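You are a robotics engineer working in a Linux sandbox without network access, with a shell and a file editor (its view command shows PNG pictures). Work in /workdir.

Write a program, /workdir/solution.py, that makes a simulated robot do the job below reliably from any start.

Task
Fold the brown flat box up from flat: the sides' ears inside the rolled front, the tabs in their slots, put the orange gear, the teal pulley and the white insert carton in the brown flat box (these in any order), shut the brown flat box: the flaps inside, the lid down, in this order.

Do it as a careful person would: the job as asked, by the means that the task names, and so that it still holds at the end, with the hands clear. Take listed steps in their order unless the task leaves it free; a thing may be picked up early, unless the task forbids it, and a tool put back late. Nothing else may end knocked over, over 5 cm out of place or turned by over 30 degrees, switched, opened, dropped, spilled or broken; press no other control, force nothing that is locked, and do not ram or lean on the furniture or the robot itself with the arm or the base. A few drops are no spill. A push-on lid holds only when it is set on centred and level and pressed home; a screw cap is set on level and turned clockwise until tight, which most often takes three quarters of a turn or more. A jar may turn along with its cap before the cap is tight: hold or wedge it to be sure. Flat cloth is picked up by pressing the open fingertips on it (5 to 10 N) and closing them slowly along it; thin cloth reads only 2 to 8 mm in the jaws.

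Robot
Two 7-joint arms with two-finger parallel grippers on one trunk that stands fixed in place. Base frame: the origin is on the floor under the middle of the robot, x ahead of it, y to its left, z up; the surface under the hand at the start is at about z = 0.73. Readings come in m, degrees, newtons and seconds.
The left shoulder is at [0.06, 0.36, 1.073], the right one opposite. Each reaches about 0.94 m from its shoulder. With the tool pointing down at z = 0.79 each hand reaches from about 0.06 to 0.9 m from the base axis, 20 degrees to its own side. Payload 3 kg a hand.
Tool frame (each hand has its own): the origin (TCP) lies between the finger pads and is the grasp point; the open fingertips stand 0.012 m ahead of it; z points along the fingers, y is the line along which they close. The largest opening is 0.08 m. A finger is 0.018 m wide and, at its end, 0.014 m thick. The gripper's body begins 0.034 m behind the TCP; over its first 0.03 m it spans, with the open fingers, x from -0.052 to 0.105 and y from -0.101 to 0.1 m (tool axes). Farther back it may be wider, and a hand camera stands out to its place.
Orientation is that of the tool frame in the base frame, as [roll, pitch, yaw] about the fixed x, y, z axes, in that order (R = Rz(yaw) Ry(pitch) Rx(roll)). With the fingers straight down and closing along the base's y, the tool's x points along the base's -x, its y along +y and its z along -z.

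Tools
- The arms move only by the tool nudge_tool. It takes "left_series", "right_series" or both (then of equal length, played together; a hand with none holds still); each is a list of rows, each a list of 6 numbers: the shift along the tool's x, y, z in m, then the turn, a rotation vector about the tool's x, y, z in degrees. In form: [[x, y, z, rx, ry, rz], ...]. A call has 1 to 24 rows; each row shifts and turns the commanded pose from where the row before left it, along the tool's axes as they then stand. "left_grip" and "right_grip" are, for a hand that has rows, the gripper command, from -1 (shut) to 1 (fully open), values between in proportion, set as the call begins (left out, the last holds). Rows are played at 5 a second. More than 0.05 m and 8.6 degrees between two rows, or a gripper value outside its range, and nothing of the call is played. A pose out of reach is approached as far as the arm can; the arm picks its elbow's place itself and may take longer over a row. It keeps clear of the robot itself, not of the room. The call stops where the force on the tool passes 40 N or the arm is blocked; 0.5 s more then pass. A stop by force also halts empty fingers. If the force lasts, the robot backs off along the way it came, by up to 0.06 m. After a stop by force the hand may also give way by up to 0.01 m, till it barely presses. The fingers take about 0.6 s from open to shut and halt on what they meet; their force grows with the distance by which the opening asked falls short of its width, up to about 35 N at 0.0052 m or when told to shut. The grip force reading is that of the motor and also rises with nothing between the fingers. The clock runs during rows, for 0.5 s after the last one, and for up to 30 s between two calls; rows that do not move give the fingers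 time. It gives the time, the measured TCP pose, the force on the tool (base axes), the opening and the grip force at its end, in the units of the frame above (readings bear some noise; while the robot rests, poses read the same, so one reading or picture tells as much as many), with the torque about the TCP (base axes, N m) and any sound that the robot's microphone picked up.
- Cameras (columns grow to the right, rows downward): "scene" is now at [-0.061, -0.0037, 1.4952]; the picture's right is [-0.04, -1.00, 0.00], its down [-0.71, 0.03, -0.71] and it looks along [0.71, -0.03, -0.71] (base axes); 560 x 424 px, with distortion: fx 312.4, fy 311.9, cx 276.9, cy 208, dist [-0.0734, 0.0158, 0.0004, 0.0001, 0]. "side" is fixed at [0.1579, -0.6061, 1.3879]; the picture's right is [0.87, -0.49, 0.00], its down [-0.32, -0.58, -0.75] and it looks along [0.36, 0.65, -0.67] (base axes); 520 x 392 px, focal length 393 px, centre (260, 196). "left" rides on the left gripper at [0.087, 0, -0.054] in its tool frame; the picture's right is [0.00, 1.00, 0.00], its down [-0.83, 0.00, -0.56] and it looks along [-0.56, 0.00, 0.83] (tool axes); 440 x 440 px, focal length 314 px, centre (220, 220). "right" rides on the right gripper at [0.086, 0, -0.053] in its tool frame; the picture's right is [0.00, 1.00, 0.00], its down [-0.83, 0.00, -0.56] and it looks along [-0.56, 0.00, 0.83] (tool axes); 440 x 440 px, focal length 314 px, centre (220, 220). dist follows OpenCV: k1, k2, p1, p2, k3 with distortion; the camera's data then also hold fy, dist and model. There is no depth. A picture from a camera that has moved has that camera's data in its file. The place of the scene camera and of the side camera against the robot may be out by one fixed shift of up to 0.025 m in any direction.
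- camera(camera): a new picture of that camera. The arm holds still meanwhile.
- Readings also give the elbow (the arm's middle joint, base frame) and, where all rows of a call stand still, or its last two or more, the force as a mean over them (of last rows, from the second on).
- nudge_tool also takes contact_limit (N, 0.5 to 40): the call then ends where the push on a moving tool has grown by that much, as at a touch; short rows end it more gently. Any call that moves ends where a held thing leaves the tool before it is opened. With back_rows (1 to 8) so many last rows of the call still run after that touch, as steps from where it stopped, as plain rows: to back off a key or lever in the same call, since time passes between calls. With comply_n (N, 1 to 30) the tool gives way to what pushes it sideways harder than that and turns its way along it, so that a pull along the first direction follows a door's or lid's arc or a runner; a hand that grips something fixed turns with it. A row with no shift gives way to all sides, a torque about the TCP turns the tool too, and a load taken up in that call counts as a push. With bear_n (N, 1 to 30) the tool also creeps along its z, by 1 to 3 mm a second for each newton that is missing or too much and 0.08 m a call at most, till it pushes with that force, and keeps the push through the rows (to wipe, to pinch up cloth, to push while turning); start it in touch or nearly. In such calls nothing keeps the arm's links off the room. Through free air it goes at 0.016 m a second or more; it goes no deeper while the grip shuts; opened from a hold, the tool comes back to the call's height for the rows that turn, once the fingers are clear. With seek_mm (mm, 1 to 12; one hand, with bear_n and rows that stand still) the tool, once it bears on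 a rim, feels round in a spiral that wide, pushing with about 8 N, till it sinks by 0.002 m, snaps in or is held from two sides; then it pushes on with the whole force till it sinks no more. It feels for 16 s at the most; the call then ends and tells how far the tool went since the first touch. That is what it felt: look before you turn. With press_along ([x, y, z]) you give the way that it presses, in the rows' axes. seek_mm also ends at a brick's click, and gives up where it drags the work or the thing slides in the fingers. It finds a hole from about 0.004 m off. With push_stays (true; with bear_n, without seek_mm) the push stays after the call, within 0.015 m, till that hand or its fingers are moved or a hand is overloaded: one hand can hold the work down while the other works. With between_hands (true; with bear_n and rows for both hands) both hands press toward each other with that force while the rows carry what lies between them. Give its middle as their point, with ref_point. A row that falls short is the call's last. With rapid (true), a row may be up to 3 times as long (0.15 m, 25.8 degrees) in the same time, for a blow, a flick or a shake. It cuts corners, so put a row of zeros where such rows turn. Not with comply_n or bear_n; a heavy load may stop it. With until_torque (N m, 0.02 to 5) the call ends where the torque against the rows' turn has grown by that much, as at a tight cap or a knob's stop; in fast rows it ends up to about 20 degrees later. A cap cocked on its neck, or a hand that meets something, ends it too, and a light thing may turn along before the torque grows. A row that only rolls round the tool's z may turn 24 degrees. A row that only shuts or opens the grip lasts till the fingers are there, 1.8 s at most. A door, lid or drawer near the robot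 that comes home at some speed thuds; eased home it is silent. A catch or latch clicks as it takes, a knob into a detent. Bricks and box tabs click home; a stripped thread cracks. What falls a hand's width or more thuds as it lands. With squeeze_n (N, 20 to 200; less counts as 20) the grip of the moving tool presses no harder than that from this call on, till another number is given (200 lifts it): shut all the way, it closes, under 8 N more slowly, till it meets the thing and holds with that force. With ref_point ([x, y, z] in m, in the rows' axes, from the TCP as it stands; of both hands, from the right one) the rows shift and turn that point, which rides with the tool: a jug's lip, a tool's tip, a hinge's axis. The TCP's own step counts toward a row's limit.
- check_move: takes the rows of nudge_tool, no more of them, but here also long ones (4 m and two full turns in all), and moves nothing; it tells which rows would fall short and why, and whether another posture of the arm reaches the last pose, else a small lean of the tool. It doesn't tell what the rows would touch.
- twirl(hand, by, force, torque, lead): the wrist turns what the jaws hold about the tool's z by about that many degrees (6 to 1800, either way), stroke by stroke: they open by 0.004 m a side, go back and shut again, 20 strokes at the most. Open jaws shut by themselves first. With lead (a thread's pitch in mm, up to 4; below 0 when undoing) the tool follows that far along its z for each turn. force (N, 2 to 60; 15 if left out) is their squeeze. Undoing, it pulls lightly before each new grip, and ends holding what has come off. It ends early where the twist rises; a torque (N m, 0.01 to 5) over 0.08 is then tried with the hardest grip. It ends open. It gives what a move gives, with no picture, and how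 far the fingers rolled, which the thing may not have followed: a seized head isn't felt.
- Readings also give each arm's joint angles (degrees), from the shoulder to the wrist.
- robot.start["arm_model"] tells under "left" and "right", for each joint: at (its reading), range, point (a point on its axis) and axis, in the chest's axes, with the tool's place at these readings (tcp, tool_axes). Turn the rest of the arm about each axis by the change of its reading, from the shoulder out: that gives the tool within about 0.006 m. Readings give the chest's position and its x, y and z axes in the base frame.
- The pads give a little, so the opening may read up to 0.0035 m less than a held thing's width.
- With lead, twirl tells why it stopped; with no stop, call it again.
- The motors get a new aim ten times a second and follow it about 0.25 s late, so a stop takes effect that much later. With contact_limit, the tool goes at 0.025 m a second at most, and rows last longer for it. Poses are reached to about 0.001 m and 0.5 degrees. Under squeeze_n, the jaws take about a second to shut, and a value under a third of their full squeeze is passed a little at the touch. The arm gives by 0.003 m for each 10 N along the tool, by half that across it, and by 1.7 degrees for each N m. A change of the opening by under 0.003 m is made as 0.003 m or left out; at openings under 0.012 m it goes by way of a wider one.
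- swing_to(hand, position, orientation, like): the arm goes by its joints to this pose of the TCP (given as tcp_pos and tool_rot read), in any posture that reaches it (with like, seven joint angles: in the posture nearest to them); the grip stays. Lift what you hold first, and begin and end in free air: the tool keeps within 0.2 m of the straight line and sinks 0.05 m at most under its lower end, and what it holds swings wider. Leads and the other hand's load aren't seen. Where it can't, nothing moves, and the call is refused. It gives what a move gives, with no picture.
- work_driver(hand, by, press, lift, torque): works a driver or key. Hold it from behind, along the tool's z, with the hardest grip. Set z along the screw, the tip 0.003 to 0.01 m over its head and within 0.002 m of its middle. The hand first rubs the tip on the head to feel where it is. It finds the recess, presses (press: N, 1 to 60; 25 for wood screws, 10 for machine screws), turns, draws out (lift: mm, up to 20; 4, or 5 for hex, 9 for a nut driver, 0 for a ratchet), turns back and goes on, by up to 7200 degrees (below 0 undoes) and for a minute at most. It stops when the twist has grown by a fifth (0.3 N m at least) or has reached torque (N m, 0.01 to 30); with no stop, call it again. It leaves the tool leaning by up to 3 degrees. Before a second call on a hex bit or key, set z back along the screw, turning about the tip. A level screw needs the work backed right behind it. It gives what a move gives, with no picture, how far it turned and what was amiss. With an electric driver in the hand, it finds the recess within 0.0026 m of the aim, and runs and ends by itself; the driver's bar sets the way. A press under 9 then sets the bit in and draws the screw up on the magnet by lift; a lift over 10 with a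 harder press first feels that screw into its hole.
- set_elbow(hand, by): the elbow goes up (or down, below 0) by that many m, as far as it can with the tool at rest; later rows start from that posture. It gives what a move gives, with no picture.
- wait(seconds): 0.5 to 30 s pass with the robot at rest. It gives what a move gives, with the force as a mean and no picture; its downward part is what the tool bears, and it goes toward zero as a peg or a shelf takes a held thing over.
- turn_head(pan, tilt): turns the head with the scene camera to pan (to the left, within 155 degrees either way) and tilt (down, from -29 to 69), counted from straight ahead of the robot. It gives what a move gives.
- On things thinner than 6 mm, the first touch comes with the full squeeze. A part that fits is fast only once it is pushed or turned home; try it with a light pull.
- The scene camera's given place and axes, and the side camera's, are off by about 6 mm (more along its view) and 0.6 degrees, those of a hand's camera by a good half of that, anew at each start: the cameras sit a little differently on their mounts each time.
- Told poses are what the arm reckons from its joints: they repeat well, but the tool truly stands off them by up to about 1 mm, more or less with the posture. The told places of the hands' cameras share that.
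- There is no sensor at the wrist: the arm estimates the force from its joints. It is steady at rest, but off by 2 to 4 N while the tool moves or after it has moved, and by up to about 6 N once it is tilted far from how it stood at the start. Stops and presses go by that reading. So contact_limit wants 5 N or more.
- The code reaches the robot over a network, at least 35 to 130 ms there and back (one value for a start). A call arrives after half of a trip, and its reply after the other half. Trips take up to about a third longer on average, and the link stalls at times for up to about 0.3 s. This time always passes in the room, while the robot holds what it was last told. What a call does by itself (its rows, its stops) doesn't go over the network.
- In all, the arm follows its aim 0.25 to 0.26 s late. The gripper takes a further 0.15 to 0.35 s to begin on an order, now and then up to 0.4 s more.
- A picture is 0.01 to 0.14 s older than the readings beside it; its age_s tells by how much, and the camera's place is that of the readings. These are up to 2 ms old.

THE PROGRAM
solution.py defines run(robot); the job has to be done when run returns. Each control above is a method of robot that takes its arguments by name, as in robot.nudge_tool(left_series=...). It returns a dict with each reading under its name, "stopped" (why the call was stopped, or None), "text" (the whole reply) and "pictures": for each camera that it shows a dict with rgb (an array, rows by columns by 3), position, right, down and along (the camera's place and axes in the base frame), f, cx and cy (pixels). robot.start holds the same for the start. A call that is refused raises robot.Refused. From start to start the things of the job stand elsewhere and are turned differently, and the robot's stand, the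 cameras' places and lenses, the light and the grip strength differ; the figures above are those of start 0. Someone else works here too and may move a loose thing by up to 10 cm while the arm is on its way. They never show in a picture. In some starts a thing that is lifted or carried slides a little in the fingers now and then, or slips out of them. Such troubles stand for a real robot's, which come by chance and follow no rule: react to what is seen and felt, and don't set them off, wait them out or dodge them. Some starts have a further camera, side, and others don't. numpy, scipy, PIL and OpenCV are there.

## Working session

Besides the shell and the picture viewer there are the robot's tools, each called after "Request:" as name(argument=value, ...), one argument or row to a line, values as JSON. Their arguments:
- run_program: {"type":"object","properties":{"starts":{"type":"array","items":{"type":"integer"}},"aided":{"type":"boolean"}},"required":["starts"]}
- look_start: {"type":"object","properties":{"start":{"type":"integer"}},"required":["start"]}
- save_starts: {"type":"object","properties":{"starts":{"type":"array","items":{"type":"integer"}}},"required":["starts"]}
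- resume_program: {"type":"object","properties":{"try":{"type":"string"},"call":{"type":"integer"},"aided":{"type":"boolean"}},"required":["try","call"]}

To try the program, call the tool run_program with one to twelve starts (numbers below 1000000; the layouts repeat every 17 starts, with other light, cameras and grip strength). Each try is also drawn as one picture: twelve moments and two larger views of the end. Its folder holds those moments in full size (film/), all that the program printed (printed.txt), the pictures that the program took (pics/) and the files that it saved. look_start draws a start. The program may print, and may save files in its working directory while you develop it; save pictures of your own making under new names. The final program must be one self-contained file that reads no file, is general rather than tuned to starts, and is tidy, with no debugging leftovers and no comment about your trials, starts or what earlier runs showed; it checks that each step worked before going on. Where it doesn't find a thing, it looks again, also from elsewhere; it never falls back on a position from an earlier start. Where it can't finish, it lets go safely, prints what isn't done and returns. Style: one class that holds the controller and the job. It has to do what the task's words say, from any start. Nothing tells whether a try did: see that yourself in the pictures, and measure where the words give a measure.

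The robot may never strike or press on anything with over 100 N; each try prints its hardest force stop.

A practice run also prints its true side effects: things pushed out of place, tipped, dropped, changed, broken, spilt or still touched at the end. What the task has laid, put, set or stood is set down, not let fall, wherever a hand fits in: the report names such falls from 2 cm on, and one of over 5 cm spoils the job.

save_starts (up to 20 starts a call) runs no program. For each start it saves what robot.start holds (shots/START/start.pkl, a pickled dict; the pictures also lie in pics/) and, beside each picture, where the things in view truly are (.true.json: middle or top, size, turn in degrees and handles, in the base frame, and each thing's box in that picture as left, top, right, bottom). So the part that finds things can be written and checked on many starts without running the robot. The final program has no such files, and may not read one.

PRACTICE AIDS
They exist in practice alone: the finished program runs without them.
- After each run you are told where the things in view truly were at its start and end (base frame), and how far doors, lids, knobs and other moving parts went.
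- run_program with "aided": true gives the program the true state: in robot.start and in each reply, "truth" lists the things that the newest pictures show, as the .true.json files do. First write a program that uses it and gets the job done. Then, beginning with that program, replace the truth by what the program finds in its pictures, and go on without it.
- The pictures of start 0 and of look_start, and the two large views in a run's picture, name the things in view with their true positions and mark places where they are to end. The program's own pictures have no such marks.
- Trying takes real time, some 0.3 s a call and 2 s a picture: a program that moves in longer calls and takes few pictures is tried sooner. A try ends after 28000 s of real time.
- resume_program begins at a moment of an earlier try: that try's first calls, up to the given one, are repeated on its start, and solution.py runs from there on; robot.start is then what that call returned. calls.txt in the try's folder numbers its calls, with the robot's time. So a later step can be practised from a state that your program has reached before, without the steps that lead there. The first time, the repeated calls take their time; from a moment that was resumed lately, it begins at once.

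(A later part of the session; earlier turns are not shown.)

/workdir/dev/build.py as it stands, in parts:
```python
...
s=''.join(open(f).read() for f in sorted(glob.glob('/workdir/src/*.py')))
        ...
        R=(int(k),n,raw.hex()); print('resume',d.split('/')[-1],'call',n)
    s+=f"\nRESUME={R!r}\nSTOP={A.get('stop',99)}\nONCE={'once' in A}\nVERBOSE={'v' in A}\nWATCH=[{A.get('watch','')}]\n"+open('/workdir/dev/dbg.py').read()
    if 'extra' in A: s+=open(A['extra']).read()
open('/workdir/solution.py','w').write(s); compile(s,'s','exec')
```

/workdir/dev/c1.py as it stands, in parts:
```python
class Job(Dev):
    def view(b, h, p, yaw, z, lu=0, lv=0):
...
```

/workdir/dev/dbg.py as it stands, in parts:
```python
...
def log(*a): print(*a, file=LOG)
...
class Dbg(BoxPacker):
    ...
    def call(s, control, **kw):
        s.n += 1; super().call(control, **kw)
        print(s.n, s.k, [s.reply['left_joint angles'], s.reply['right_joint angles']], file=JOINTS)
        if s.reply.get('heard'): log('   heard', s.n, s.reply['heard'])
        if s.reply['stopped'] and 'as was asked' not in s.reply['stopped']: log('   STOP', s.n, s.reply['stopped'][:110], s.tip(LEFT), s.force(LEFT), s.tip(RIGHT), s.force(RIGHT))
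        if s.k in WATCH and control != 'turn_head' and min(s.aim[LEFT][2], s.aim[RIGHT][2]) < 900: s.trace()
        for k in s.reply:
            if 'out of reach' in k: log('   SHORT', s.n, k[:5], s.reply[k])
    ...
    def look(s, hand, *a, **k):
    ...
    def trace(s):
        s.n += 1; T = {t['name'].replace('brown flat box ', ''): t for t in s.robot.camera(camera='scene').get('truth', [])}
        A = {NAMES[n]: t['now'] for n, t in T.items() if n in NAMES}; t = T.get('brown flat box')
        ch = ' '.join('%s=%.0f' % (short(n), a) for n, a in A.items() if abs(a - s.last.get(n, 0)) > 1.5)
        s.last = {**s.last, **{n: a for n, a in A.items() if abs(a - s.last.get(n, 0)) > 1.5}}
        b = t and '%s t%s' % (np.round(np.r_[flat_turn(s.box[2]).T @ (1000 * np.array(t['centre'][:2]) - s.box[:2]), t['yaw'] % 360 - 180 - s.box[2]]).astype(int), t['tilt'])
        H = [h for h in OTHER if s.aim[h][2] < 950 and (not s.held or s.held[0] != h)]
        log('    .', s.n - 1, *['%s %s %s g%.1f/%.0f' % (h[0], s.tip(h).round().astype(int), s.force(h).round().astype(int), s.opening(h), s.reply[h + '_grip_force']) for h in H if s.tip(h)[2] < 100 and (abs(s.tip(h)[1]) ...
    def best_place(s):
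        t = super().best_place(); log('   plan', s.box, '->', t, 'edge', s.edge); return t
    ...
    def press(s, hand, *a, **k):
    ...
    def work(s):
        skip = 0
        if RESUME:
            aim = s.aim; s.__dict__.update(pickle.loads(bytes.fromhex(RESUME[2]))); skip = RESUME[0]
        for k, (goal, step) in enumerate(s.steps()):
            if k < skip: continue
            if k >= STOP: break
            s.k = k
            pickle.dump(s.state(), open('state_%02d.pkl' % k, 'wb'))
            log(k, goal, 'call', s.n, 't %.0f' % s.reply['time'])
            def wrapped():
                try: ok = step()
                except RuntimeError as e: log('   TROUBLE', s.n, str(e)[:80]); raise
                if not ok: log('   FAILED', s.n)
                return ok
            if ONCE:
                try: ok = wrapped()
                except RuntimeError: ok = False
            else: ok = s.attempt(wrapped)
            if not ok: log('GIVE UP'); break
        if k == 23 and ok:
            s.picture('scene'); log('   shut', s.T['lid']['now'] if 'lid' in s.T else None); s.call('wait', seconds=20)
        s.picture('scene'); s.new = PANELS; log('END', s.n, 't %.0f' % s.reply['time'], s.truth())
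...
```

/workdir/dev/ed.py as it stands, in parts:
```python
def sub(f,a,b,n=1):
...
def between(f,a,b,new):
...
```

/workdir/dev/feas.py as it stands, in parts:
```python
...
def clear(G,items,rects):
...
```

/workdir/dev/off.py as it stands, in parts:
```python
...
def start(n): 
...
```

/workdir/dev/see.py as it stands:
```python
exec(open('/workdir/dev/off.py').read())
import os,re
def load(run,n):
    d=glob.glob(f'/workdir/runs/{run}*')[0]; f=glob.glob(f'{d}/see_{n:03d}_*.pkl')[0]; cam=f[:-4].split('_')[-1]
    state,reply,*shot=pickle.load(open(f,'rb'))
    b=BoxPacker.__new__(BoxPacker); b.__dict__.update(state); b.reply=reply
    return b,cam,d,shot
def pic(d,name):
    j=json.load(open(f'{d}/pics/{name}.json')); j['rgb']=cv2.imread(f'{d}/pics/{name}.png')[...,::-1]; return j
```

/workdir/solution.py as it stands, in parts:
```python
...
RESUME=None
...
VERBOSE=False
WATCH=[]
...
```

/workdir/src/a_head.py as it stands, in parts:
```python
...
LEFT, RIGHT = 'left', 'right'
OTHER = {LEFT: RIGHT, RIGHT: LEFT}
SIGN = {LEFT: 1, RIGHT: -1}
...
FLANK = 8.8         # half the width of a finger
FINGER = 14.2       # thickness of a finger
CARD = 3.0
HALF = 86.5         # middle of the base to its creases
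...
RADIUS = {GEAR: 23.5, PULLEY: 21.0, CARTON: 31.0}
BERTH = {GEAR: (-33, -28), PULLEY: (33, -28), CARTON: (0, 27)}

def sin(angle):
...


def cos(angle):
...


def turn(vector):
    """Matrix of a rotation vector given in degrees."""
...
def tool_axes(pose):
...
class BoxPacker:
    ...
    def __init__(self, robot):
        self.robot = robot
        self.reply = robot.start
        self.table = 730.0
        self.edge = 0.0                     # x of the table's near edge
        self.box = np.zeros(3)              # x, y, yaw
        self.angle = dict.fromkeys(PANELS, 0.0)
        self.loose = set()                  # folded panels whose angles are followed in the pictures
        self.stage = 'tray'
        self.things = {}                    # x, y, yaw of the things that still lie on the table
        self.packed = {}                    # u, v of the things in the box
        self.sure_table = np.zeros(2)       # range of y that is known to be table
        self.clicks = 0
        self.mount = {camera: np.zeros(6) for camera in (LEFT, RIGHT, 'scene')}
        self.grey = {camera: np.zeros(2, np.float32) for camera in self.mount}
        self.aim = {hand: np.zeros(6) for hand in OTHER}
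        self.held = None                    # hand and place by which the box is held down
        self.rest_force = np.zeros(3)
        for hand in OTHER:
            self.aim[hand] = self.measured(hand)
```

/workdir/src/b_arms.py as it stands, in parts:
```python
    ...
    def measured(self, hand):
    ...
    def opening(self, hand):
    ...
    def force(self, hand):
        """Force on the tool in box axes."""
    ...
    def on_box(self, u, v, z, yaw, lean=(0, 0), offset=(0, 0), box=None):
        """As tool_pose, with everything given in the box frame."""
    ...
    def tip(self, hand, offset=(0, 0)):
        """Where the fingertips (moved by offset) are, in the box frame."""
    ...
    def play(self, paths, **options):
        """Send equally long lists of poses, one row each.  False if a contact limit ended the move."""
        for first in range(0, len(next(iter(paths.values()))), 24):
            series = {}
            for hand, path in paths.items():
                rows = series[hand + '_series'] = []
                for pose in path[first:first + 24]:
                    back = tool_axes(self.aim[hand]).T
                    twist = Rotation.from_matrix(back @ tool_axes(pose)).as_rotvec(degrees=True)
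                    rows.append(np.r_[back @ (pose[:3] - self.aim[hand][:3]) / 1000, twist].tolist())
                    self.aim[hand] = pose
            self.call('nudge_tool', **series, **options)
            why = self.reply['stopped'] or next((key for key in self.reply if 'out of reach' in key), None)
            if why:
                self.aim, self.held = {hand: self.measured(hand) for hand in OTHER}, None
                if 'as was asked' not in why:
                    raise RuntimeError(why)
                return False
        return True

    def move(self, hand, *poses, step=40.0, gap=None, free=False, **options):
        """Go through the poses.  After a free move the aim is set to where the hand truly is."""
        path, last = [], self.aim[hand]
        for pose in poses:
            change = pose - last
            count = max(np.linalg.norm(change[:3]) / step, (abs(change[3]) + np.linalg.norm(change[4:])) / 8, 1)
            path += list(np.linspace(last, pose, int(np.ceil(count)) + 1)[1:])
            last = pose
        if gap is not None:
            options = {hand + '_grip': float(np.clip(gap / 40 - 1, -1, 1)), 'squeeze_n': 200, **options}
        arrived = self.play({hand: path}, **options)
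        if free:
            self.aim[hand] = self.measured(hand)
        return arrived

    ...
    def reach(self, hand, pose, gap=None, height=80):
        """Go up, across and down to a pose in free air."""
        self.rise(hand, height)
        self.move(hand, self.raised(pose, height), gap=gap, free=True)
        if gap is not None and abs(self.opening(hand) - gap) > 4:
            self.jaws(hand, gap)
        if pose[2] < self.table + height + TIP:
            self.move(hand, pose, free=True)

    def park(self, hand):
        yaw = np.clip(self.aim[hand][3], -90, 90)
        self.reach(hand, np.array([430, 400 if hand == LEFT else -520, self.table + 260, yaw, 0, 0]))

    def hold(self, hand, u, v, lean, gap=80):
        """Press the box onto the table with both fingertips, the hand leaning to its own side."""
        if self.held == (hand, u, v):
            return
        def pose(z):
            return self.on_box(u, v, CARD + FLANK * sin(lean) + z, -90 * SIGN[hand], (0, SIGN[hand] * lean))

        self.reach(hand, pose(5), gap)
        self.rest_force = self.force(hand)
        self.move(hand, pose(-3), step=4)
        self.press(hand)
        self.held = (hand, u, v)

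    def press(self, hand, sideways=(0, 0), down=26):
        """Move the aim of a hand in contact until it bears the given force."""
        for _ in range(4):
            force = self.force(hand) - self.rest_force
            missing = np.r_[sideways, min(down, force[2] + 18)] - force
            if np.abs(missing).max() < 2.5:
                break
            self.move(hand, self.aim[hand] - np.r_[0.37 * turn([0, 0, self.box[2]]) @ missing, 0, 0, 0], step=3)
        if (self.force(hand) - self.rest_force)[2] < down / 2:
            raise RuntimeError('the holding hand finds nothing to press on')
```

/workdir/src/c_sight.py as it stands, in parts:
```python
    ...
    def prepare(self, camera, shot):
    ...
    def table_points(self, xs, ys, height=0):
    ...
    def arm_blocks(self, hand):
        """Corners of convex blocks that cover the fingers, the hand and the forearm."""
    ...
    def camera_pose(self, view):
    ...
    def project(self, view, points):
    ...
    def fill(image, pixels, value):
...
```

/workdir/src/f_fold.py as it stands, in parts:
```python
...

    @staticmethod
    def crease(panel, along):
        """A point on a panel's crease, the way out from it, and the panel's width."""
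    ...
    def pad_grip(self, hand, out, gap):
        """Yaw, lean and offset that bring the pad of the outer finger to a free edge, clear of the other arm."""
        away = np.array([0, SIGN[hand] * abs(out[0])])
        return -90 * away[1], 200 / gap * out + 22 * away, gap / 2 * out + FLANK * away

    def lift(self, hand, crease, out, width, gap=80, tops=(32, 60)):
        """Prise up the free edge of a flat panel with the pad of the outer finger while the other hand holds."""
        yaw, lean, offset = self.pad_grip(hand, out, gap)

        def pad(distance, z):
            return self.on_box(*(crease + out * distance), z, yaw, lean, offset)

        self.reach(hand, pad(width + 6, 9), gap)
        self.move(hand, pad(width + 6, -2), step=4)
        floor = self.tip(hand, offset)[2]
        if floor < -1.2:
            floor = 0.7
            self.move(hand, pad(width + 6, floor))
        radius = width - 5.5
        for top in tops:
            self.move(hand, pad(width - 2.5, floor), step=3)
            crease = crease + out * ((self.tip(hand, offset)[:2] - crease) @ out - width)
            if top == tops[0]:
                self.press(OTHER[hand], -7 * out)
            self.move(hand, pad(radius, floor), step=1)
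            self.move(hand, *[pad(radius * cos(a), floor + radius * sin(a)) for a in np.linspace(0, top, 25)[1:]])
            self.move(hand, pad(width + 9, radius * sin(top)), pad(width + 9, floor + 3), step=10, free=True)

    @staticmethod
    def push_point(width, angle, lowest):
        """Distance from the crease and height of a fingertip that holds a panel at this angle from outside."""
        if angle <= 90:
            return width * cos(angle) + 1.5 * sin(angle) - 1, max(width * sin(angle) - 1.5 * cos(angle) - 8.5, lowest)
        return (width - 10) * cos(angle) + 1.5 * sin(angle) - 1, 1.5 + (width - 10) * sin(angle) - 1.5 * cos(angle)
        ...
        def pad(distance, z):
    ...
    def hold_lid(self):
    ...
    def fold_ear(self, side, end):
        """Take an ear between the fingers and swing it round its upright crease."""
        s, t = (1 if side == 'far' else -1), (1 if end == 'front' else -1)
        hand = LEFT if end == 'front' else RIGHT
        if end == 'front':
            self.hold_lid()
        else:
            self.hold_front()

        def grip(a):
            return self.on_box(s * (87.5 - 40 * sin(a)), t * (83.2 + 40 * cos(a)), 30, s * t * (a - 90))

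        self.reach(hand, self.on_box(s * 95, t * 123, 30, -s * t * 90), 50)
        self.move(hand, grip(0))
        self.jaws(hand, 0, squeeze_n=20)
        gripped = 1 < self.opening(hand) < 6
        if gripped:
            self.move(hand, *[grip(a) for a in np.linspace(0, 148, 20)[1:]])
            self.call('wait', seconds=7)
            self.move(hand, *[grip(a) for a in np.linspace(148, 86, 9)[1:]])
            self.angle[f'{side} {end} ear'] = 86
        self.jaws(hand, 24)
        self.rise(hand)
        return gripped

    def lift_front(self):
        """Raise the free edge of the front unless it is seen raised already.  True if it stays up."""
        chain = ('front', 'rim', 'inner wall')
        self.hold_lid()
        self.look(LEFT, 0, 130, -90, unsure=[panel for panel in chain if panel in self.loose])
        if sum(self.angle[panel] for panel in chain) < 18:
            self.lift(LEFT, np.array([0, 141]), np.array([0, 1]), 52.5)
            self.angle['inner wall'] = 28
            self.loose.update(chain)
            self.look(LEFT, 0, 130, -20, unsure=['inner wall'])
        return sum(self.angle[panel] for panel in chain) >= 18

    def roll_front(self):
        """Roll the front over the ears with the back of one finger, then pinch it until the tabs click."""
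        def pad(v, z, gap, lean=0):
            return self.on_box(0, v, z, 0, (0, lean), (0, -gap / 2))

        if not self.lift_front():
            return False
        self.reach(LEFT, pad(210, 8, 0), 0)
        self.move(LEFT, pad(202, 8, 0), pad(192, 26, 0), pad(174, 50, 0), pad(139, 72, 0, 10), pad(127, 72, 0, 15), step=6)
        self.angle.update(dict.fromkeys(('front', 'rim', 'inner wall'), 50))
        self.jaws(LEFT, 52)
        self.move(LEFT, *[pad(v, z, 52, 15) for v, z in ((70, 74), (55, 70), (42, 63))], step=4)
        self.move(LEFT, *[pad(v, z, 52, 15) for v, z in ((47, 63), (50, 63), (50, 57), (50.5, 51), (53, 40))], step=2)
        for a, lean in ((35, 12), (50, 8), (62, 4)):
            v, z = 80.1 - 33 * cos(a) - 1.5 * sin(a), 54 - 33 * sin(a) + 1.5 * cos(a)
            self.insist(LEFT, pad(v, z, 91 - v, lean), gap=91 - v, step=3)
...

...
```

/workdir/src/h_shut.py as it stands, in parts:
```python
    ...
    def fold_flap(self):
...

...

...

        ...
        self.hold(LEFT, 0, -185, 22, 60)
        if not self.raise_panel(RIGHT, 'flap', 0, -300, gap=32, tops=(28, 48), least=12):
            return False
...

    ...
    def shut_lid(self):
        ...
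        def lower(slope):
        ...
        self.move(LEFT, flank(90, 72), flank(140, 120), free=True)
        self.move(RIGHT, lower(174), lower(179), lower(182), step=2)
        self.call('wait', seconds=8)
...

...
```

View /tmp/a.png

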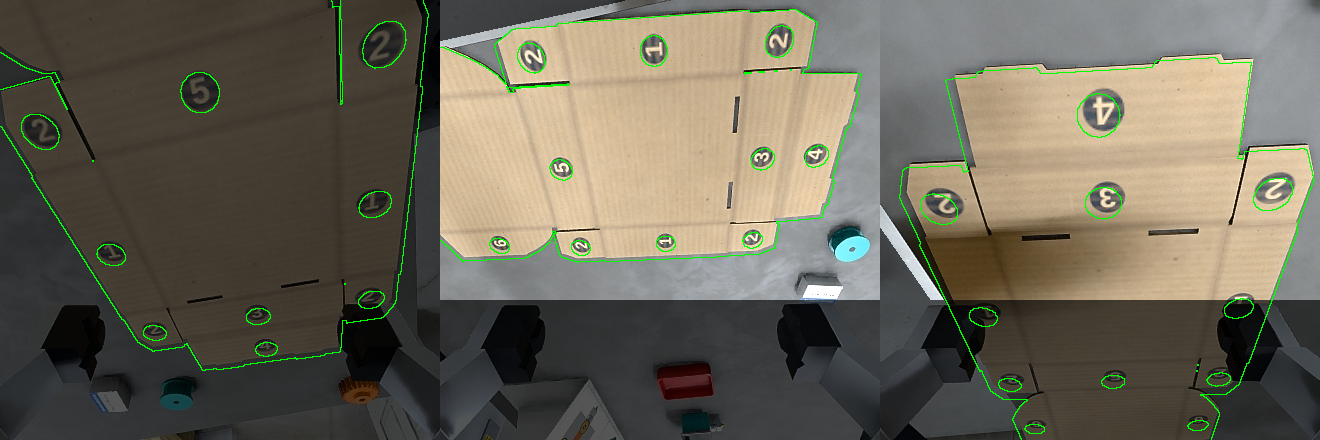

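```bash
cd /workdir; python3 - <<'E'
exec(open('dev/see.py').read())
np.set_printoptions(precision=0,suppress=True,linewidth=200)
b,cam,d,_=load('060_start8',17); sh=pic(d,'021_left'); v=b.prepare(cam,sh)
P,A=b.camera_pose(v); print(P,A[:,2]*100)
bl=list(b.arm_blocks('right'))+[b.table_points((b.edge - 200, b.edge + 8), (y, y + 100)).reshape(-1,3) for y in range(-900,500,100)]
for k,x in enumerate(bl):
    m=np.zeros((440,440),np.uint8); b.fill(m,b.project(v,x),1)
    if m.any(): print(k,m.mean(),((x-P)@A)[:,2], b.project(v,x)[:8])
E
```

```text
[ 504. -269.  944.] [ 19.  53. -83.]
3 1.0 [-228. -368. -249. -389. -286. -426. -307. -447.] [[-1290. -2069.]
 [-1266.   954.]
 [ 1956. -3050.]
 [ 1980.   -27.]
 [-2470. -4741.]
 [-2447. -1718.]
 [  776. -5722.]
 [  799. -2699.]]
4 1.0 [-349. -449. -286. -385. -326. -426. -263. -362. -552. -651. -488. -587. -529. -628. -465. -564.] [[  882. -5050.]
 [  888. -2925.]
 [ 2169. -2127.]
 [ 2175.    -2.]
 [-2659. -3984.]
 [-2654. -1858.]
 [-1372. -1061.]
 [-1366.  1065.]]
11 0.0030991735537190084 [ 99. 152. 139. 192.] [[1136. -524.]
 [ 887. -105.]
 [ 432. -178.]
 [ 429.   59.]]
12 0.008068181818181818 [152. 205. 192. 245.] [[ 887. -105.]
 [ 767.   97.]
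 [ 429.   59.]
 [ 428.  193.]]
13 0.00581095041322314 [205. 258. 245. 298.] [[767.  97.]
 [696. 217.]
 [428. 193.]
 [427. 279.]]
14 0.004385330578512397 [258. 311. 298. 351.] [[696. 217.]
 [649. 295.]
 [427. 279.]
 [426. 339.]]
15 0.0033419421487603305 [311. 365. 351. 404.] [[649. 295.]
 [616. 351.]
 [426. 339.]
 [425. 384.]]
16 0.0027324380165289256 [365. 418. 404. 457.] [[616. 351.]
 [592. 393.]
 [425. 384.]
 [425. 418.]]
17 0.0017768595041322314 [418. 471. 457. 510.] [[592. 393.]
 [572. 425.]
 [425. 418.]
 [425. 445.]]
```

```bash
cd /workdir; python3 - <<'E'
exec(open('/workdir/dev/ed.py').read())
between('c_sight','        clear = np.ones(colour.shape[:2], np.uint8)','        tint = np.dstack','''        clear = view['clear'] = np.ones(colour.shape[:2], np.uint8)
        if camera != 'scene':
            clear[300:] = 0
        blocks = [block for hand in OTHER if hand != camera for block in self.arm_blocks(hand)]
        blocks += [self.table_points((self.edge - 200, self.edge + 8), (y, y + 100)).reshape(-1, 3)
                   for y in range(-900, 500, 100)]
        eye, axes = self.camera_pose(view)
        for corners in blocks:
            points = np.linspace(corners[:, None], corners, 12).reshape(-1, 3)
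            ahead = points[(points - eye) @ axes[:, 2] > 10]
            if len(ahead):
                self.fill(clear, self.project(view, ahead), 0)
''')
E
cat dev/ed.py; sed -n 8,30p src/c_sight.py
```

```text
def sub(f,a,b,n=1):
    f=f if f.startswith('/') else '/workdir/'+f
    s=open(f).read(); assert s.count(a)>=1,(f,a); open(f,'w').write(s.replace(a,b) if n==0 else s.replace(a,b,n))
def between(f,a,b,new):
    f=f if f.startswith('/') else '/workdir/'+f
    s=open(f).read(); i=s.index(a); j=s.index(b,i+1) if b else len(s); open(f,'w').write(s[:i]+new+s[j:])
    def prepare(self, camera, shot):
        view = dict(shot, camera=camera, position=1000 * np.array(shot['position']),
                    axes=Rotation.from_matrix(np.array([shot['right'], shot['down'], shot['along']]).T).as_matrix())
        colour = np.log(cv2.GaussianBlur(np.asarray(shot['rgb'], np.float32), (0, 0), 0.7) + 8)
        clear = np.ones(colour.shape[:2], np.uint8)
        if camera != 'scene':
            clear[300:] = 0
        for hand in OTHER:
            for block in self.arm_blocks(hand) if hand != camera else ():
                self.fill(clear, self.project(view, block), 0)
        for y in range(-900, 500, 100):
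            self.fill(clear, self.project(view, self.table_points((self.edge - 200, self.edge + 8), (y, y + 100))
                                          .reshape(-1, 3)), 0)
        view['clear'] = clear
        tint = np.dstack([colour[..., 0] - colour[..., 2], colour[..., 0] - colour[..., 1]])
        top = self.project(view, self.table_points(range(400, 951, 6), range(-600, 251, 6)))
        bare = self.sample(tint, top)[self.sample(clear & ~self.render(view), top) > 0]
        if len(bare) > 100:
            self.grey[camera] = np.median(bare[bare[:, 0] < np.percentile(bare[:, 0], 25) + 0.1], 0)
        view['tint'] = tint - self.grey[camera]
        view['light'] = colour.mean(-1)
        view['card'] = np.clip((view['tint'][..., 0] - 0.06) / 0.2, 0, 1)
        view['evidence'] = (2 * view['card'] - 1) * clearTraceback (most recent call last):
  File "<stdin>", line 2, in <module>
  File "<string>", line 6, in between
FileNotFoundError: [Errno 2] No such file or directory: '/workdir/c_sight'
```

```bash
cd /workdir; python3 - <<'E'
exec(open('/workdir/dev/ed.py').read())
between('src/c_sight.py','        clear = np.ones(colour.shape[:2], np.uint8)','        tint = np.dstack','''        clear = view['clear'] = np.ones(colour.shape[:2], np.uint8)
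        if camera != 'scene':
            clear[300:] = 0
        blocks = [block for hand in OTHER if hand != camera for block in self.arm_blocks(hand)]
        blocks += [self.table_points((self.edge - 200, self.edge + 8), (y, y + 100)).reshape(-1, 3)
                   for y in range(-900, 500, 100)]
        eye, axes = self.camera_pose(view)
        for corners in blocks:
            points = np.linspace(corners[:, None], corners, 12).reshape(-1, 3)
            ahead = points[(points - eye) @ axes[:, 2] > 10]
            if len(ahead):
                self.fill(clear, self.project(view, ahead), 0)
''')
sub('src/a_head.py',"        self.table = 730.0\n","        self.arm_model = robot.start.get('arm_model')\n        self.table = 730.0\n")
sub('src/a_head.py',"BERTH = {","ELBOW_OUT = (-78, 33, 82, 119, -38, 62, 22)      # joint angles of either arm, reaching ahead with its elbow out\nBERTH = {")
between('src/b_arms.py',"            why = self.reply['stopped'] or","    def move(self",'''            if self.stopped():
                return False
        return True

    def stopped(self):
        """True after a stop that was asked for; any other stop is an error.  Both arms then rest where they are."""
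        why = self.reply['stopped'] or next((key for key in self.reply if 'out of reach' in key), None)
        if why:
            self.aim, self.held = {hand: self.measured(hand) for hand in OTHER}, None
            if 'as was asked' not in why:
                raise RuntimeError(why)
        return bool(why)

    def swing(self, hand, pose, like):
        """Go to a pose by the joints, in the posture nearest to the given one.  False if the arm cannot."""
        orientation = Rotation.from_matrix(tool_axes(pose)).as_euler('xyz', degrees=True)
        try:
            self.call('swing_to', hand=hand, position=(pose[:3] / 1000).tolist(), orientation=orientation.tolist(),
                      like=[float(angle) for angle in like])
        except self.robot.Refused:
            return False
        self.aim[hand] = self.measured(hand)
        return not self.stopped()

    def swivel(self, hand, angles):
        """How far the elbow is swung out about the line from shoulder to wrist, and the joint motion that swings it."""
        model, axes, origin, points, ways = self.arm_model[hand], np.eye(3), np.zeros(3), [], []
        for point, way, change in zip(np.array(model['point']), np.array(model['axis']), angles - model['at']):
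            points.append(axes @ point + origin)
            ways.append(axes @ way)
            twist = turn(way * change)
            origin, axes = origin + axes @ (point - twist @ point), axes @ twist
        line, elbow = points[4] - points[1], points[3] - points[1]
        side = np.cross((0, 0, 1), line)
        up = np.cross(line, side) / np.linalg.norm(line)
        motion = np.linalg.svd(np.c_[np.cross(points, ways), ways].T)[2][-1]
        return np.degrees(np.arctan2(SIGN[hand] * elbow @ side, elbow @ up)), motion

    def spread_elbow(self, hand):
        """Swing the elbow out in small steps, which keeps the two forearms apart."""
        low, high = np.array(self.arm_model[hand]['range']).T
        for _ in range(5):
            angles = np.array(self.reply[hand + '_joint angles'])
            swivel, motion = self.swivel(hand, angles)
            gain = self.swivel(hand, angles + motion)[0] - swivel
            like = angles + motion * np.clip((36 - swivel) / gain, -25, 25)
            if (swivel > 26 or angles[1] < 5 or min(*(like - low), *(high - like)) < 8
                    or not self.swing(hand, self.aim[hand], like)):
                break

''')
sub('src/b_arms.py',"""        if gap is not None and abs(self.opening(hand) - gap) > 4:""","""        self.spread_elbow(hand)
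        if gap is not None and abs(self.opening(hand) - gap) > 4:""")
between('src/b_arms.py',"    def park(self","    def press(self",'''    def park(self, hand):
        """Take a hand out of the way, and unwind its arm if the elbow is not on the outer side."""
        place = np.array([470, 400 if hand == LEFT else -500, self.table + 260, 0, 0, 0])
        self.reach(hand, place)
        heading, pitch = self.reply[hand + '_joint angles'][:2]
        if heading > 0 or pitch < 0:
            self.swing(hand, np.array([620, 400 * SIGN[hand], self.table + 270, 0, 0, 0]), ELBOW_OUT)
            self.reach(hand, place)

    def hold(self, hand, u, v, lean, gap=80, across=True):
        """Press the box onto the table with both fingertips, the hand leaning to its own side."""
        def pose(z):
            return self.on_box(u, v, CARD + FLANK * sin(lean) + z, -90 * SIGN[hand] * across, (0, SIGN[hand] * lean))

        if self.held != (hand, u, v):
            self.reach(hand, pose(5), gap)
            self.rest_force = self.force(hand)
            self.move(hand, pose(-3), step=4)
            self.press(hand)
            self.held = (hand, u, v)

''')
F='src/f_fold.py'
sub(F,"200 / gap * out + 22 * away","(215 if gap < 60 else 235) / (gap + FINGER) * out + 22 * away")
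sub(F,"(215 if gap < 60 else 235) / (gap + FINGER) * out","225 / (gap + FINGER) * out")
between(F,"        radius = width - 5.5","    @staticmethod\n    def push_point",'''        radius = width - 5.5
        for top in tops:
            self.move(hand, pad(width - 2.5, floor), step=3)
            crease = crease + out * ((self.tip(hand, offset)[:2] - crease) @ out - width)
            if top == tops[0]:
                self.press(OTHER[hand], -7 * out)
            self.move(hand, pad(radius, floor), step=1)
            self.move(hand, *[pad(radius * cos(a), floor + radius * sin(a)) for a in np.linspace(0, top, 25)[1:]])
            if linger:
                self.call('wait', seconds=linger)
            self.move(hand, pad(width + 9, radius * sin(top)), step=10, free=True)
            if top != tops[-1]:
                self.move(hand, pad(width + 9, floor + 3), step=10, free=True)

''')
sub(F,"gap=80, tops=(32, 60)):","gap=80, tops=(32, 60), linger=0):")
between(F,"    def lift_front(self","    def roll_front",'''    def lift_front(self):
        """Raise the front by its free edge, the base held down.  True if it stays up."""
        if self.angle['front'] < 20:
            self.reach(LEFT, self.on_box(0, 150, 160, -20))
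            self.hold(RIGHT, 0, -92, 0, across=False)
            self.look(LEFT, 0, 130, -20, unsure=sorted(self.loose & {'front', 'inner wall'}))
            width = 107 * cos((self.angle['rim'] + self.angle['inner wall']) / 2)
            self.lift(LEFT, np.array([0, HALF]), np.array([0, 1]), width, tops=(76,), linger=6)
            self.angle.update({'front': 32, 'inner wall': 12})
            self.look(LEFT, 0, 130, -20, unsure=['front', 'inner wall'])
        return self.angle['front'] >= 20

''')
sub(F,"""        self.reach(LEFT, pad(210, 8, 0), 0)
        self.move(LEFT, pad(202, 8, 0), pad(192, 26, 0), pad(174, 50, 0), pad(139, 72, 0, 10), pad(127, 72, 0, 15), step=6)
""","""        self.hold_lid()
        self.reach(LEFT, pad(210, 30, 0, 10), 0, 120)
        self.move(LEFT, pad(192, 36, 0, 10), pad(174, 54, 0, 10), pad(139, 72, 0, 10), pad(127, 72, 0, 15), step=6)
""")
sub('src/h_shut.py',"gap=32, tops","gap=40, tops")
sub('src/h_shut.py',"lower(179), lower(182)","lower(178), lower(181)")
sub('dev/dbg.py',"aim = s.aim; s.__dict__.update(pickle.loads(bytes.fromhex(RESUME[2]))); skip = RESUME[0]","aim = s.aim; s.__dict__.update(pickle.loads(bytes.fromhex(RESUME[2]))); skip = RESUME[0]; s.arm_model = s.arm_model or ARM")
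sub('dev/build.py',"""s+=f"\\nRESUME={R!r}""","""s+=f"\\nARM={pickle.load(open('/workdir/shots/0/start.pkl','rb'))['arm_model']!r}\\nRESUME={R!r}""")
sub('dev/dbg.py',"    def best_place(s):","""    def swing(s, hand, pose, like):
        t, f = s.reply['time'], s.force(OTHER[hand]); ok = super().swing(hand, pose, like); s.swings = getattr(s, 'swings', 0) + 1
        if VERBOSE or not ok or np.abs(s.reply[hand + '_joint angles'] - np.array(like)).max() > 12: log('   swing', s.n, hand[0], ok, np.array(like), s.reply[hand + '_joint angles'], '%.1fs' % (s.reply['time'] - t), s.measured(hand) - pose, f, s.force(OTHER[hand]))
        return ok
    def best_place(s):""")
E
python3 dev/build.py resume=060_start0:11 stop=13 watch=11,12 v
```

```text
resume 060_start0 call 153
```

Request:
resume_program(
  try="060_start0",
  call=153,
  aided=true,
)

```text
start 0: the program ran to its end; ended at 428 s after 109 calls; force stops 0; side effects: parts box is still touched; parts box back is still touched; parts box lid is still touched; picture: runs/062_start0/film.png
truly, at the start (base frame, m): brown flat box middle [0.545, -0.053, 0.731], turned 163.0 degrees; orange gear middle [0.502, 0.215, 0.741], turned 60.0 degrees; brown flat box inside top [0.544, -0.054, 0.733], turned 163.0 degrees; teal pulley middle [0.651, 0.23, 0.74], turned 124.0 degrees; white insert carton middle [0.733, 0.132, 0.74], turned -92.0 degrees; brown flat box left back ear middle [0.618, -0.193, 0.731], turned to 0.0 degrees (shut 90.0, open 0.0); brown flat box back wall middle [0.511, -0.16, 0.731], turned to -0.0 degrees (shut 90.0, open 0.0); brown flat box left lid wing middle [0.575, -0.295, 0.731], turned to 0.0 degrees (shut 90.0, open 0.0); brown flat box left side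 middle [0.652, -0.086, 0.731], turned to 0.0 degrees (shut 90.0, open 0.0); brown flat box right front ear middle [0.471, 0.088, 0.731], turned to -0.0 degrees (shut 90.0, open 0.0); brown flat box lid middle [0.479, -0.262, 0.731], turned to -0.0 degrees (shut 90.0, open 0.0); brown flat box inner wall middle [0.595, 0.109, 0.731], turned to -0.0 degrees (shut 90.0, open 0.0); brown flat box wall top middle [0.587, 0.082, 0.731], turned to -0.0 degrees (shut 90.0, open 0.0); brown flat box right back ear middle [0.404, -0.126, 0.731], turned to 0.0 degrees (shut 90.0, open 0.0); brown flat box front wall middle [0.578, 0.055, 0.731], turned to -0.0 degrees (shut 90.0, open 0.0); brown flat box right lid wing middle [0.381, -0.234, 0.731], turned to 0.0 degrees (shut 90.0, open 0.0)
truly, at the end (base frame, m): brown flat box middle [0.575, -0.073, 0.731], turned 178.0 degrees; orange gear middle [0.502, 0.215, 0.741], turned 60.0 degrees; brown flat box inside top [0.575, -0.075, 0.733], turned 178.0 degrees; teal pulley middle [0.651, 0.23, 0.74], turned 124.0 degrees; white insert carton middle [0.733, 0.132, 0.74], turned -92.0 degrees; brown flat box back wall middle [0.57, -0.186, 0.731], turned to -0.0 degrees (shut 90.0, open 0.0); brown flat box left back ear middle [0.633, -0.161, 0.76], turned to 85.9 degrees (shut 90.0, open 0.0); brown flat box right back ear middle [0.511, -0.156, 0.76], turned to 85.9 degrees (shut 90.0, open 0.0); brown flat box left side middle [0.665, -0.077, 0.757], turned to 82.5 degrees (shut 90.0, open 0.0); brown flat box lid middle [0.566, -0.293, 0.731], turned to 0.0 degrees (shut 90.0, open 0.0); brown flat box right side middle [0.486, -0.07, 0.757], turned to 83.5 degrees (shut 90.0, open 0.0); brown flat box right front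 ear middle [0.518, 0.014, 0.76], turned to 85.9 degrees (shut 90.0, open 0.0); brown flat box left lid wing middle [0.668, -0.3, 0.732], turned to 0.3 degrees (shut 90.0, open 0.0); brown flat box right lid wing middle [0.464, -0.292, 0.732], turned to 0.1 degrees (shut 90.0, open 0.0); brown flat box left front ear middle [0.64, 0.009, 0.761], turned to 85.5 degrees (shut 90.0, open 0.0); brown flat box wall top middle [0.581, 0.068, 0.733], turned to -0.9 degrees (shut 90.0, open 0.0)
truly, parts that move: brown flat box left back ear turns from 90 (shut) to 0 (open) degrees: 0 at the start, -6.7 to 145.8 on the way, 85.9 at the end; brown flat box back wall turns from 90 (shut) to 0 (open) degrees: -0 at the start, -0.6 to -0 on the way, -0 at the end; brown flat box left lid wing turns from 90 (shut) to 0 (open) degrees: 0 at the start, 0 to 0.3 on the way, 0.3 at the end; brown flat box left side turns from 90 (shut) to 0 (open) degrees: 0 at the start, 0 to 139.2 on the way, 82.5 at the end; brown flat box right front ear turns from 90 (shut) to 0 (open) degrees: -0 at the start, -9.5 to 146.1 on the way, 85.9 at the end; brown flat box lid turns from 90 (shut) to 0 (open) degrees: -0 at the start, -0 to 0.5 on the way, 0 at the end; brown flat box inner wall turns from 90 (shut) to 0 (open) degrees: -0 at the start, -0.8 to 0.2 on the way, -0.7 at the end; brown flat box wall top turns from 90 (shut) to 0 (open) degrees: -0 at the start, -1.1 to -0 on the way, -0.9 at the end
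```

```bash
cd /workdir; cut -c1-210 runs/062_start0/log.txt | head -60
```

```text
11 the front raised call 153 t 322
    . 154 [ 0 -1  0] t0 fbe=86 nbe=86 ffe=86 nfe=86
    . 156 [ 0 -1  0] t0 
   swing 157 l True [ 43.7  20.2 -15.6 117.6   7.5  41.7   0.7] [43.9, 21.3, -16.0, 117.4, 8.6, 42.4, 0.2] 1.5s [-0.3  0.   0.5  0.1  0.  -0. ] [-3.4  0.3 27.2] [-2.1  0.9 25.6]
    . 158 [ 0 -1  0] t0 
   swing 159 l True [ 28.3  19.6   0.1 117.6  -0.4  41.6   6.2] [28.7, 20.4, -0.3, 117.6, 0.2, 42.0, 5.9] 1.4s [-0.3 -0.1  0.3  0.   0.   0. ] [-2.1  0.9 25.6] [-2.7  0.5 26. ]
    . 160 [ 0 -1  0] t0 
   swing 161 l True [ 12.8  20.4  16.  117.6  -8.3  42.   11.6] [13.5, 21.1, 15.4, 117.5, -8.1, 42.4, 11.5] 1.4s [-0.1  0.1  0.2  0.   0.   0. ] [-2.7  0.5 26. ] [-2.6  0.9 26. ]
    . 162 [ 0 -1  0] t0 
   swing 163 l True [ -2.2  22.7  31.6 117.3 -17.   43.2  17.5] [-0.5, 23.4, 29.9, 117.3, -16.6, 43.5, 17.1] 1.5s [-0.2  0.4 -0.1  0.   0.   0.1] [-2.6  0.9 26. ] [-2.3  0.9 26. ]
    . 164 [ 0 -1  0] t0 
   swing 165 l True [-15.4  26.9  45.5 116.8 -26.6  45.3  23.7] [-12.5, 27.3, 42.7, 116.7, -25.8, 45.6, 23.1] 1.2s [-0.2 -0.2 -0.2  0.   0.   0. ] [-2.3  0.9 26. ] [-2.5  0.7 26.1]
    . 166 r [  -1 -207   80] [0 0 1] g79.6/0 [ 0 -2  0] t0 
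    . 168 r [  0 -91  80] [ 0 -1  0] g79.6/0 [ 0 -2  0] t0 ns=84 fs=83
    . 170 r [  0 -91  80] [1 0 0] g79.6/0 [ 0 -2  0] t0 
   swing 171 r True [ 52.4  26.3 -29.3 126.8  25.7  29.9   5.4] [50.1, 27.3, -27.5, 126.6, 24.2, 31.0, 6.7] 1.4s [ 0.3 -0.1  0.2  0.2  0.1  0.2] [ 0.2 -1.2  0.8] [-0.2 -1.   0.6]
    . 172 r [  0 -91  81] [ 1 -2  0] g79.6/0 [ 0 -2  0] t0 
   swing 173 r True [ 36.2  23.7 -14.1 127.5  11.6  28.2  15.2] [34.9, 24.6, -13.0, 127.4, 11.4, 28.8, 15.4] 1.4s [ 0.4 -0.1  0.3  0.  -0.1 -0.2] [-0.2 -1.   0.6] [ 0.8 -1.   1.1]
    . 174 r [  1 -92  80] [1 0 0] g79.6/0 [ 0 -2  0] t0 
   swing 175 r True [ 20.2  23.1   0.8 127.8  -0.7  27.6  23.8] [20.2, 24.1, 0.7, 127.5, -0.4, 28.3, 23.6] 1.4s [ 0.6 -0.3 -0.3 -0.1  0.   0.1] [ 0.8 -1.   1.1] [ 0.5 -0.9  1.4]
    . 176 r [  1 -92  80] [0 0 0] g79.6/0 [ 0 -2  0] t0 
   swing 177 r True [  5.4  24.2  14.6 127.5 -12.3  28.3  32. ] [6.2, 24.9, 13.8, 127.2, -11.8, 28.9, 31.5] 1.3s [-0.1 -0.1 -0.1  0.1  0.  -0. ] [ 0.5 -0.9  1.4] [ 0.3 -1.   0.4]
    . 178 r [  1 -92  80] [ 1 -2 -1] g79.6/0 [ 0 -2  0] t0 
   swing 179 r True [ -8.4  26.5  27.5 126.7 -23.9  30.1  39.9] [-7.1, 27.2, 26.4, 126.6, -23.2, 30.7, 39.4] 1.4s [0.3 0.  0.  0.  0.  0. ] [ 0.3 -1.   0.4] [ 1.  -0.2  0. ]
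    . 180 r [  0 -92   8] [1 1 0] g79.6/0 [ 0 -2  0] t0 
    . 182 r [  1 -92   3] [-2  0  8] g79.3/0 [ 0 -2  0] t0 
    . 184 r [  1 -92   3] [-6 -2 22] g79.3/0 [ 0 -2  0] t0 
    . 186 r [  1 -92   3] [ 1  0 23] g79.3/0 [ 0 -2  0] t0 
   press 187 [  1.3 -92.3   2.9] [-0.1 -1.1 23.7]
    . 188 [ 0 -2  0] t0 
    . 190 [ 0 -2  0] t0 
   swing 191 l True [-24.4  32.7  57.4 116.7 -37.1  48.4  32.4] [-23.0, 34.3, 56.5, 116.5, -38.2, 49.7, 32.9] 1.3s [-0.3  0.   0.1  0.  -0.1 -0.1] [ 1.1  2.2 22.9] [ 0.5  1.4 23.3]
   look 192 l 0.90 [574.  -72.6  -2.5] err [-1.   1.4 -0.5] 
    . 193 l [ -1 160  80] [-1  0  2] g80.1/0 [ 1 -1  1] t0 
    . 195 l [  1 159  10] [ 1 -1  1] g80.1/0 [ 1 -1  1] t0 
    . 197 l [  0 160   1] [-1 -1  6] g80.1/0 [ 1 -1  1] t0 
    . 199 l [  0 153   2] [-1  4  0] g80.1/0 [ 1 -1  1] t0 
    . 201 l [  0 153   2] [-1  4  0] g80.1/0 [ 1 -1  1] t0 
   press 202 [  2.7 -92.1   2.9] [-0.9 -5.5 24.8]
    . 203 l [  0 152   1] [-1 12  0] g80.1/0 [ 1 -1  1] t0 
    . 205 [ 1 -1  1] t0 FR=2
    . 207 [ 1 -1  1] t0 
    . 209 [ 1 -1  1] t0 
    . 211 [ 1 -1  1] t0 
   look 213 l 0.91 [573.9 -72.8  -2.5] err [-1.1  1.2 -0.5] 
   FAILED 213
    . 214 [ 1 -1  1] t0 
    . 216 [1 0 1] t0 
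   look 218 l 0.91 [574.1 -72.6  -2.5] err [-0.9  0.4 -0.5] 
    . 219 l [  0 159  81] [0 0 2] g80.1/0 [1 0 0] t0 
    . 221 l [  1 160  11] [-1  0  2] g80.1/0 [1 0 0] t0 
    . 223 l [  0 160   1] [-2  2  7] g80.1/0 [1 0 0] t0 
    . 225 l [  0 153   1] [-1  7  2] g80.1/0 [1 0 0] t0 
   press 226 [  2.6 -92.    2.9] [-0.8 -5.4 24.6]
    . 227 l [  0 152   1] [-2 14  4] g80.1/1 [ 1 -1  0] t0 
    . 229 l [ -1  70 100] [ 0 -1  0] g80.1/0 [ 1 -1  0] t0 
    . 231 l [ -1  70 100] [ 0 -1  0] g80.1/0 [ 1 -1  0] t0 
    . 233 [ 1 -1  0] t0 
    . 235 [1 0 0] t0 
   look 237 l 0.90 [574.3 -72.8  -2.5] err [-0.7  0.2 -0.5] 
```

```bash
cd /workdir; python3 - <<'E'
exec(open('/workdir/dev/ed.py').read())
sub('dev/dbg.py',"    def swing(s, hand","""    def play(s, paths, **o):
        n = len(next(iter(paths.values())))
        if not SPLIT or s.k not in WATCH or n < 20: return super().play(paths, **o)
        return all(super(Dbg, s).play({h: p[i:i + SPLIT] for h, p in paths.items()}, **o) for i in range(0, n, SPLIT))
    def swing(s, hand""")
sub('dev/dbg.py',"if s.k in WATCH and control != 'turn_head' and min(s.aim[LEFT][2], s.aim[RIGHT][2]) < 900: s.trace()","if s.k in WATCH and control in ('nudge_tool', 'wait') and any(s.aim[h][2] < 860 and (not s.held or s.held[0] != h) for h in OTHER): s.trace()")
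sub('dev/dbg.py',"if s.tip(h)[2] < 100 and","if s.tip(h)[2] < 115 and")
sub('dev/build.py',"\\nSTOP=","\\nSPLIT={A.get('split',0)}\\nSTOP=")
E
python3 dev/build.py resume=060_start0:11 stop=12 watch=11 split=1 once
```

```text
resume 060_start0 call 153
```

Request:
resume_program(
  try="060_start0",
  call=153,
  aided=true,
)

```text
start 0: the program ran to its end; ended at 391 s after 95 calls; force stops 0; side effects: parts box is still touched; parts box back is still touched; parts box lid is still touched; picture: runs/063_start0/film.png
truly, at the start (base frame, m): brown flat box middle [0.545, -0.053, 0.731], turned 163.0 degrees; orange gear middle [0.502, 0.215, 0.741], turned 60.0 degrees; brown flat box inside top [0.544, -0.054, 0.733], turned 163.0 degrees; teal pulley middle [0.651, 0.23, 0.74], turned 124.0 degrees; white insert carton middle [0.733, 0.132, 0.74], turned -92.0 degrees; brown flat box left back ear middle [0.618, -0.193, 0.731], turned to 0.0 degrees (shut 90.0, open 0.0); brown flat box back wall middle [0.511, -0.16, 0.731], turned to -0.0 degrees (shut 90.0, open 0.0); brown flat box left lid wing middle [0.575, -0.295, 0.731], turned to 0.0 degrees (shut 90.0, open 0.0); brown flat box left side middle [0.652, -0.086, 0.731], turned to 0.0 degrees (shut 90.0, open 0.0); brown flat box right front ear middle [0.471, 0.088, 0.731], turned to -0.0 degrees (shut 90.0, open 0.0); brown flat box lid middle [0.479, -0.262, 0.731], turned to -0.0 degrees (shut 90.0, open 0.0); brown flat box inner wall middle [0.595, 0.109, 0.731], turned to -0.0 degrees (shut 90.0, open 0.0); brown flat box wall top middle [0.587, 0.082, 0.731], turned to -0.0 degrees (shut 90.0, open 0.0); brown flat box right back ear middle [0.404,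 -0.126, 0.731], turned to 0.0 degrees (shut 90.0, open 0.0); brown flat box front wall middle [0.578, 0.055, 0.731], turned to -0.0 degrees (shut 90.0, open 0.0); brown flat box right lid wing middle [0.381, -0.234, 0.731], turned to 0.0 degrees (shut 90.0, open 0.0)
truly, at the end (base frame, m): brown flat box middle [0.575, -0.073, 0.731], turned 178.0 degrees; orange gear middle [0.502, 0.215, 0.741], turned 60.0 degrees; brown flat box inside top [0.575, -0.075, 0.733], turned 178.0 degrees; teal pulley middle [0.651, 0.23, 0.74], turned 124.0 degrees; white insert carton middle [0.733, 0.132, 0.74], turned -92.0 degrees; brown flat box back wall middle [0.571, -0.185, 0.731], turned to -0.0 degrees (shut 90.0, open 0.0); brown flat box right back ear middle [0.511, -0.156, 0.76], turned to 86.0 degrees (shut 90.0, open 0.0); brown flat box left back ear middle [0.633, -0.161, 0.76], turned to 86.0 degrees (shut 90.0, open 0.0); brown flat box right side middle [0.486, -0.07, 0.757], turned to 83.5 degrees (shut 90.0, open 0.0); brown flat box left side middle [0.665, -0.077, 0.757], turned to 82.5 degrees (shut 90.0, open 0.0); brown flat box lid middle [0.567, -0.292, 0.731], turned to 0.0 degrees (shut 90.0, open 0.0); brown flat box right front ear middle [0.519, 0.014, 0.76], turned to 85.9 degrees (shut 90.0, open 0.0); brown flat box right lid wing middle [0.465, -0.291, 0.732], turned to 0.1 degrees (shut 90.0, open 0.0); brown flat box left front ear middle [0.64, 0.01, 0.761], turned to 85.5 degrees (shut 90.0, open 0.0); brown flat box left lid wing middle [0.668, -0.3, 0.732], turned to 0.3 degrees (shut 90.0, open 0.0); brown flat box wall top middle [0.581, 0.068, 0.732], turned to -0.2 degrees (shut 90.0, open 0.0)
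truly, parts that move: brown flat box left back ear turns from 90 (shut) to 0 (open) degrees: 0 at the start, 0 to 86 on the way, 86 at the end; brown flat box back wall turns from 90 (shut) to 0 (open) degrees: -0 at the start, -0.1 to -0 on the way, -0 at the end; brown flat box left lid wing turns from 90 (shut) to 0 (open) degrees: 0 at the start, 0 to 0.3 on the way, 0.3 at the end; brown flat box left side turns from 90 (shut) to 0 (open) degrees: 0 at the start, 0 to 82.6 on the way, 82.5 at the end; brown flat box right front ear turns from 90 (shut) to 0 (open) degrees: -0 at the start, -0 to 86 on the way, 85.9 at the end; brown flat box lid turns from 90 (shut) to 0 (open) degrees: -0 at the start, -0 to 0.1 on the way, 0 at the end; brown flat box inner wall turns from 90 (shut) to 0 (open) degrees: -0 at the start, -0 to 13.4 on the way, -0 at the end; brown flat box wall top turns from 90 (shut) to 0 (open) degrees: -0 at the start, -0.2 to 14.3 on the way, -0.2 at the end
```

```bash
cd /workdir; cut -c1-210 runs/063_start0/log.txt | tail -n +9 | head -40
```

```text
    . 180 l [  1 159  80] [0 0 0] g80.1/0 [1 0 1] t0 
    . 182 l [  0 160  12] [-1  0  2] g80.1/0 [1 0 1] t0 
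    . 184 l [  0 160   1] [0 1 7] g80.1/0 [1 0 1] t0 
    . 186 l [  0 153   1] [0 5 4] g80.1/0 [1 0 1] t0 
    . 188 l [  0 153   1] [0 5 4] g80.1/0 [1 0 1] t0 
    . 190 l [  0 153   1] [-1  5  4] g80.1/1 [1 0 1] t0 
    . 192 l [  0 153   1] [-2 12  4] g80.1/0 [1 0 1] t0 
    . 194 l [  0 153   6] [ 0 10  0] g80.1/0 [1 0 1] t0 FR=2
    . 196 l [  0 152  11] [-1 12  1] g80.1/0 [1 0 1] t0 RI=3 iw=2
    . 198 l [  0 151  17] [-1 12  1] g80.1/0 [1 0 1] t0 iw=6 RI=6
    . 200 l [  0 150  22] [-1 10  2] g80.1/0 [1 0 1] t0 iw=8 RI=8 FR=4
    . 202 l [  0 148  29] [-1 10  2] g80.1/0 [1 0 1] t0 iw=10 RI=11
    . 204 l [  0 146  34] [-1  8  1] g80.1/0 [1 0 1] t0 FR=7
    . 206 l [  0 143  39] [0 8 3] g80.1/0 [1 0 1] t0 iw=12 RI=13 FR=9
    . 208 l [  0 141  44] [0 8 2] g80.1/0 [1 0 1] t0 FR=11
    . 210 l [ -1 135  49] [0 0 0] g80.1/0 [1 0 1] t0 RI=-0 FR=1 iw=-0
    . 212 l [ -1 132  54] [1 1 0] g80.1/0 [1 0 1] t0 
    . 214 l [ -1 129  59] [0 1 0] g80.1/0 [1 0 1] t0 
    . 216 l [ -1 125  64] [ 0  1 -1] g80.1/0 [1 0 1] t0 
    . 218 l [  0 123  68] [-1  0  0] g80.1/0 [1 0 1] t0 
    . 220 l [ -1 119  72] [-1  0 -1] g80.1/0 [1 0 1] t0 
    . 222 l [  0 114  76] [-1  0  0] g80.1/0 [1 0 1] t0 
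    . 224 l [  0 110  80] [0 0 1] g80.1/0 [1 0 1] t0 
    . 226 l [ -1 106  83] [ 1 -1  2] g80.1/0 [1 0 1] t0 
    . 228 l [ -1 101  86] [ 0 -1  1] g80.1/0 [1 0 1] t0 
    . 230 l [-1 96 89] [0 1 2] g80.1/0 [1 0 1] t0 
    . 232 l [-1 91 92] [0 1 1] g80.1/0 [1 0 1] t0 
    . 234 l [-1 87 94] [0 1 2] g80.1/0 [1 0 1] t0 
    . 236 l [ 0 81 96] [0 0 0] g80.1/0 [1 0 1] t0 
    . 238 l [-1 76 98] [0 1 0] g80.1/0 [1 0 1] t0 
    . 240 l [ 0 71 99] [1 2 2] g80.1/0 [1 0 1] t0 
    . 242 l [ 0 71 99] [1 2 2] g80.1/0 [1 0 1] t0 
    . 244 l [ -1 162 100] [0 0 1] g80.1/0 [1 0 1] t0 
   look 247 l 0.90 [574.3 -72.8  -2.6] err [-0.7  0.2 -0.6] 
   FAILED 247
GIVE UP
END 248 t 391 err [-0.7  0.2 -0.6] BA 0/-0 nbe 86/86 fbe 86/86 ns 83/84 fs 82/82 LI 0/0 nfe 86/86 nw 0/0 ffe 86/86 fw 0/0 RI 0/-0
```

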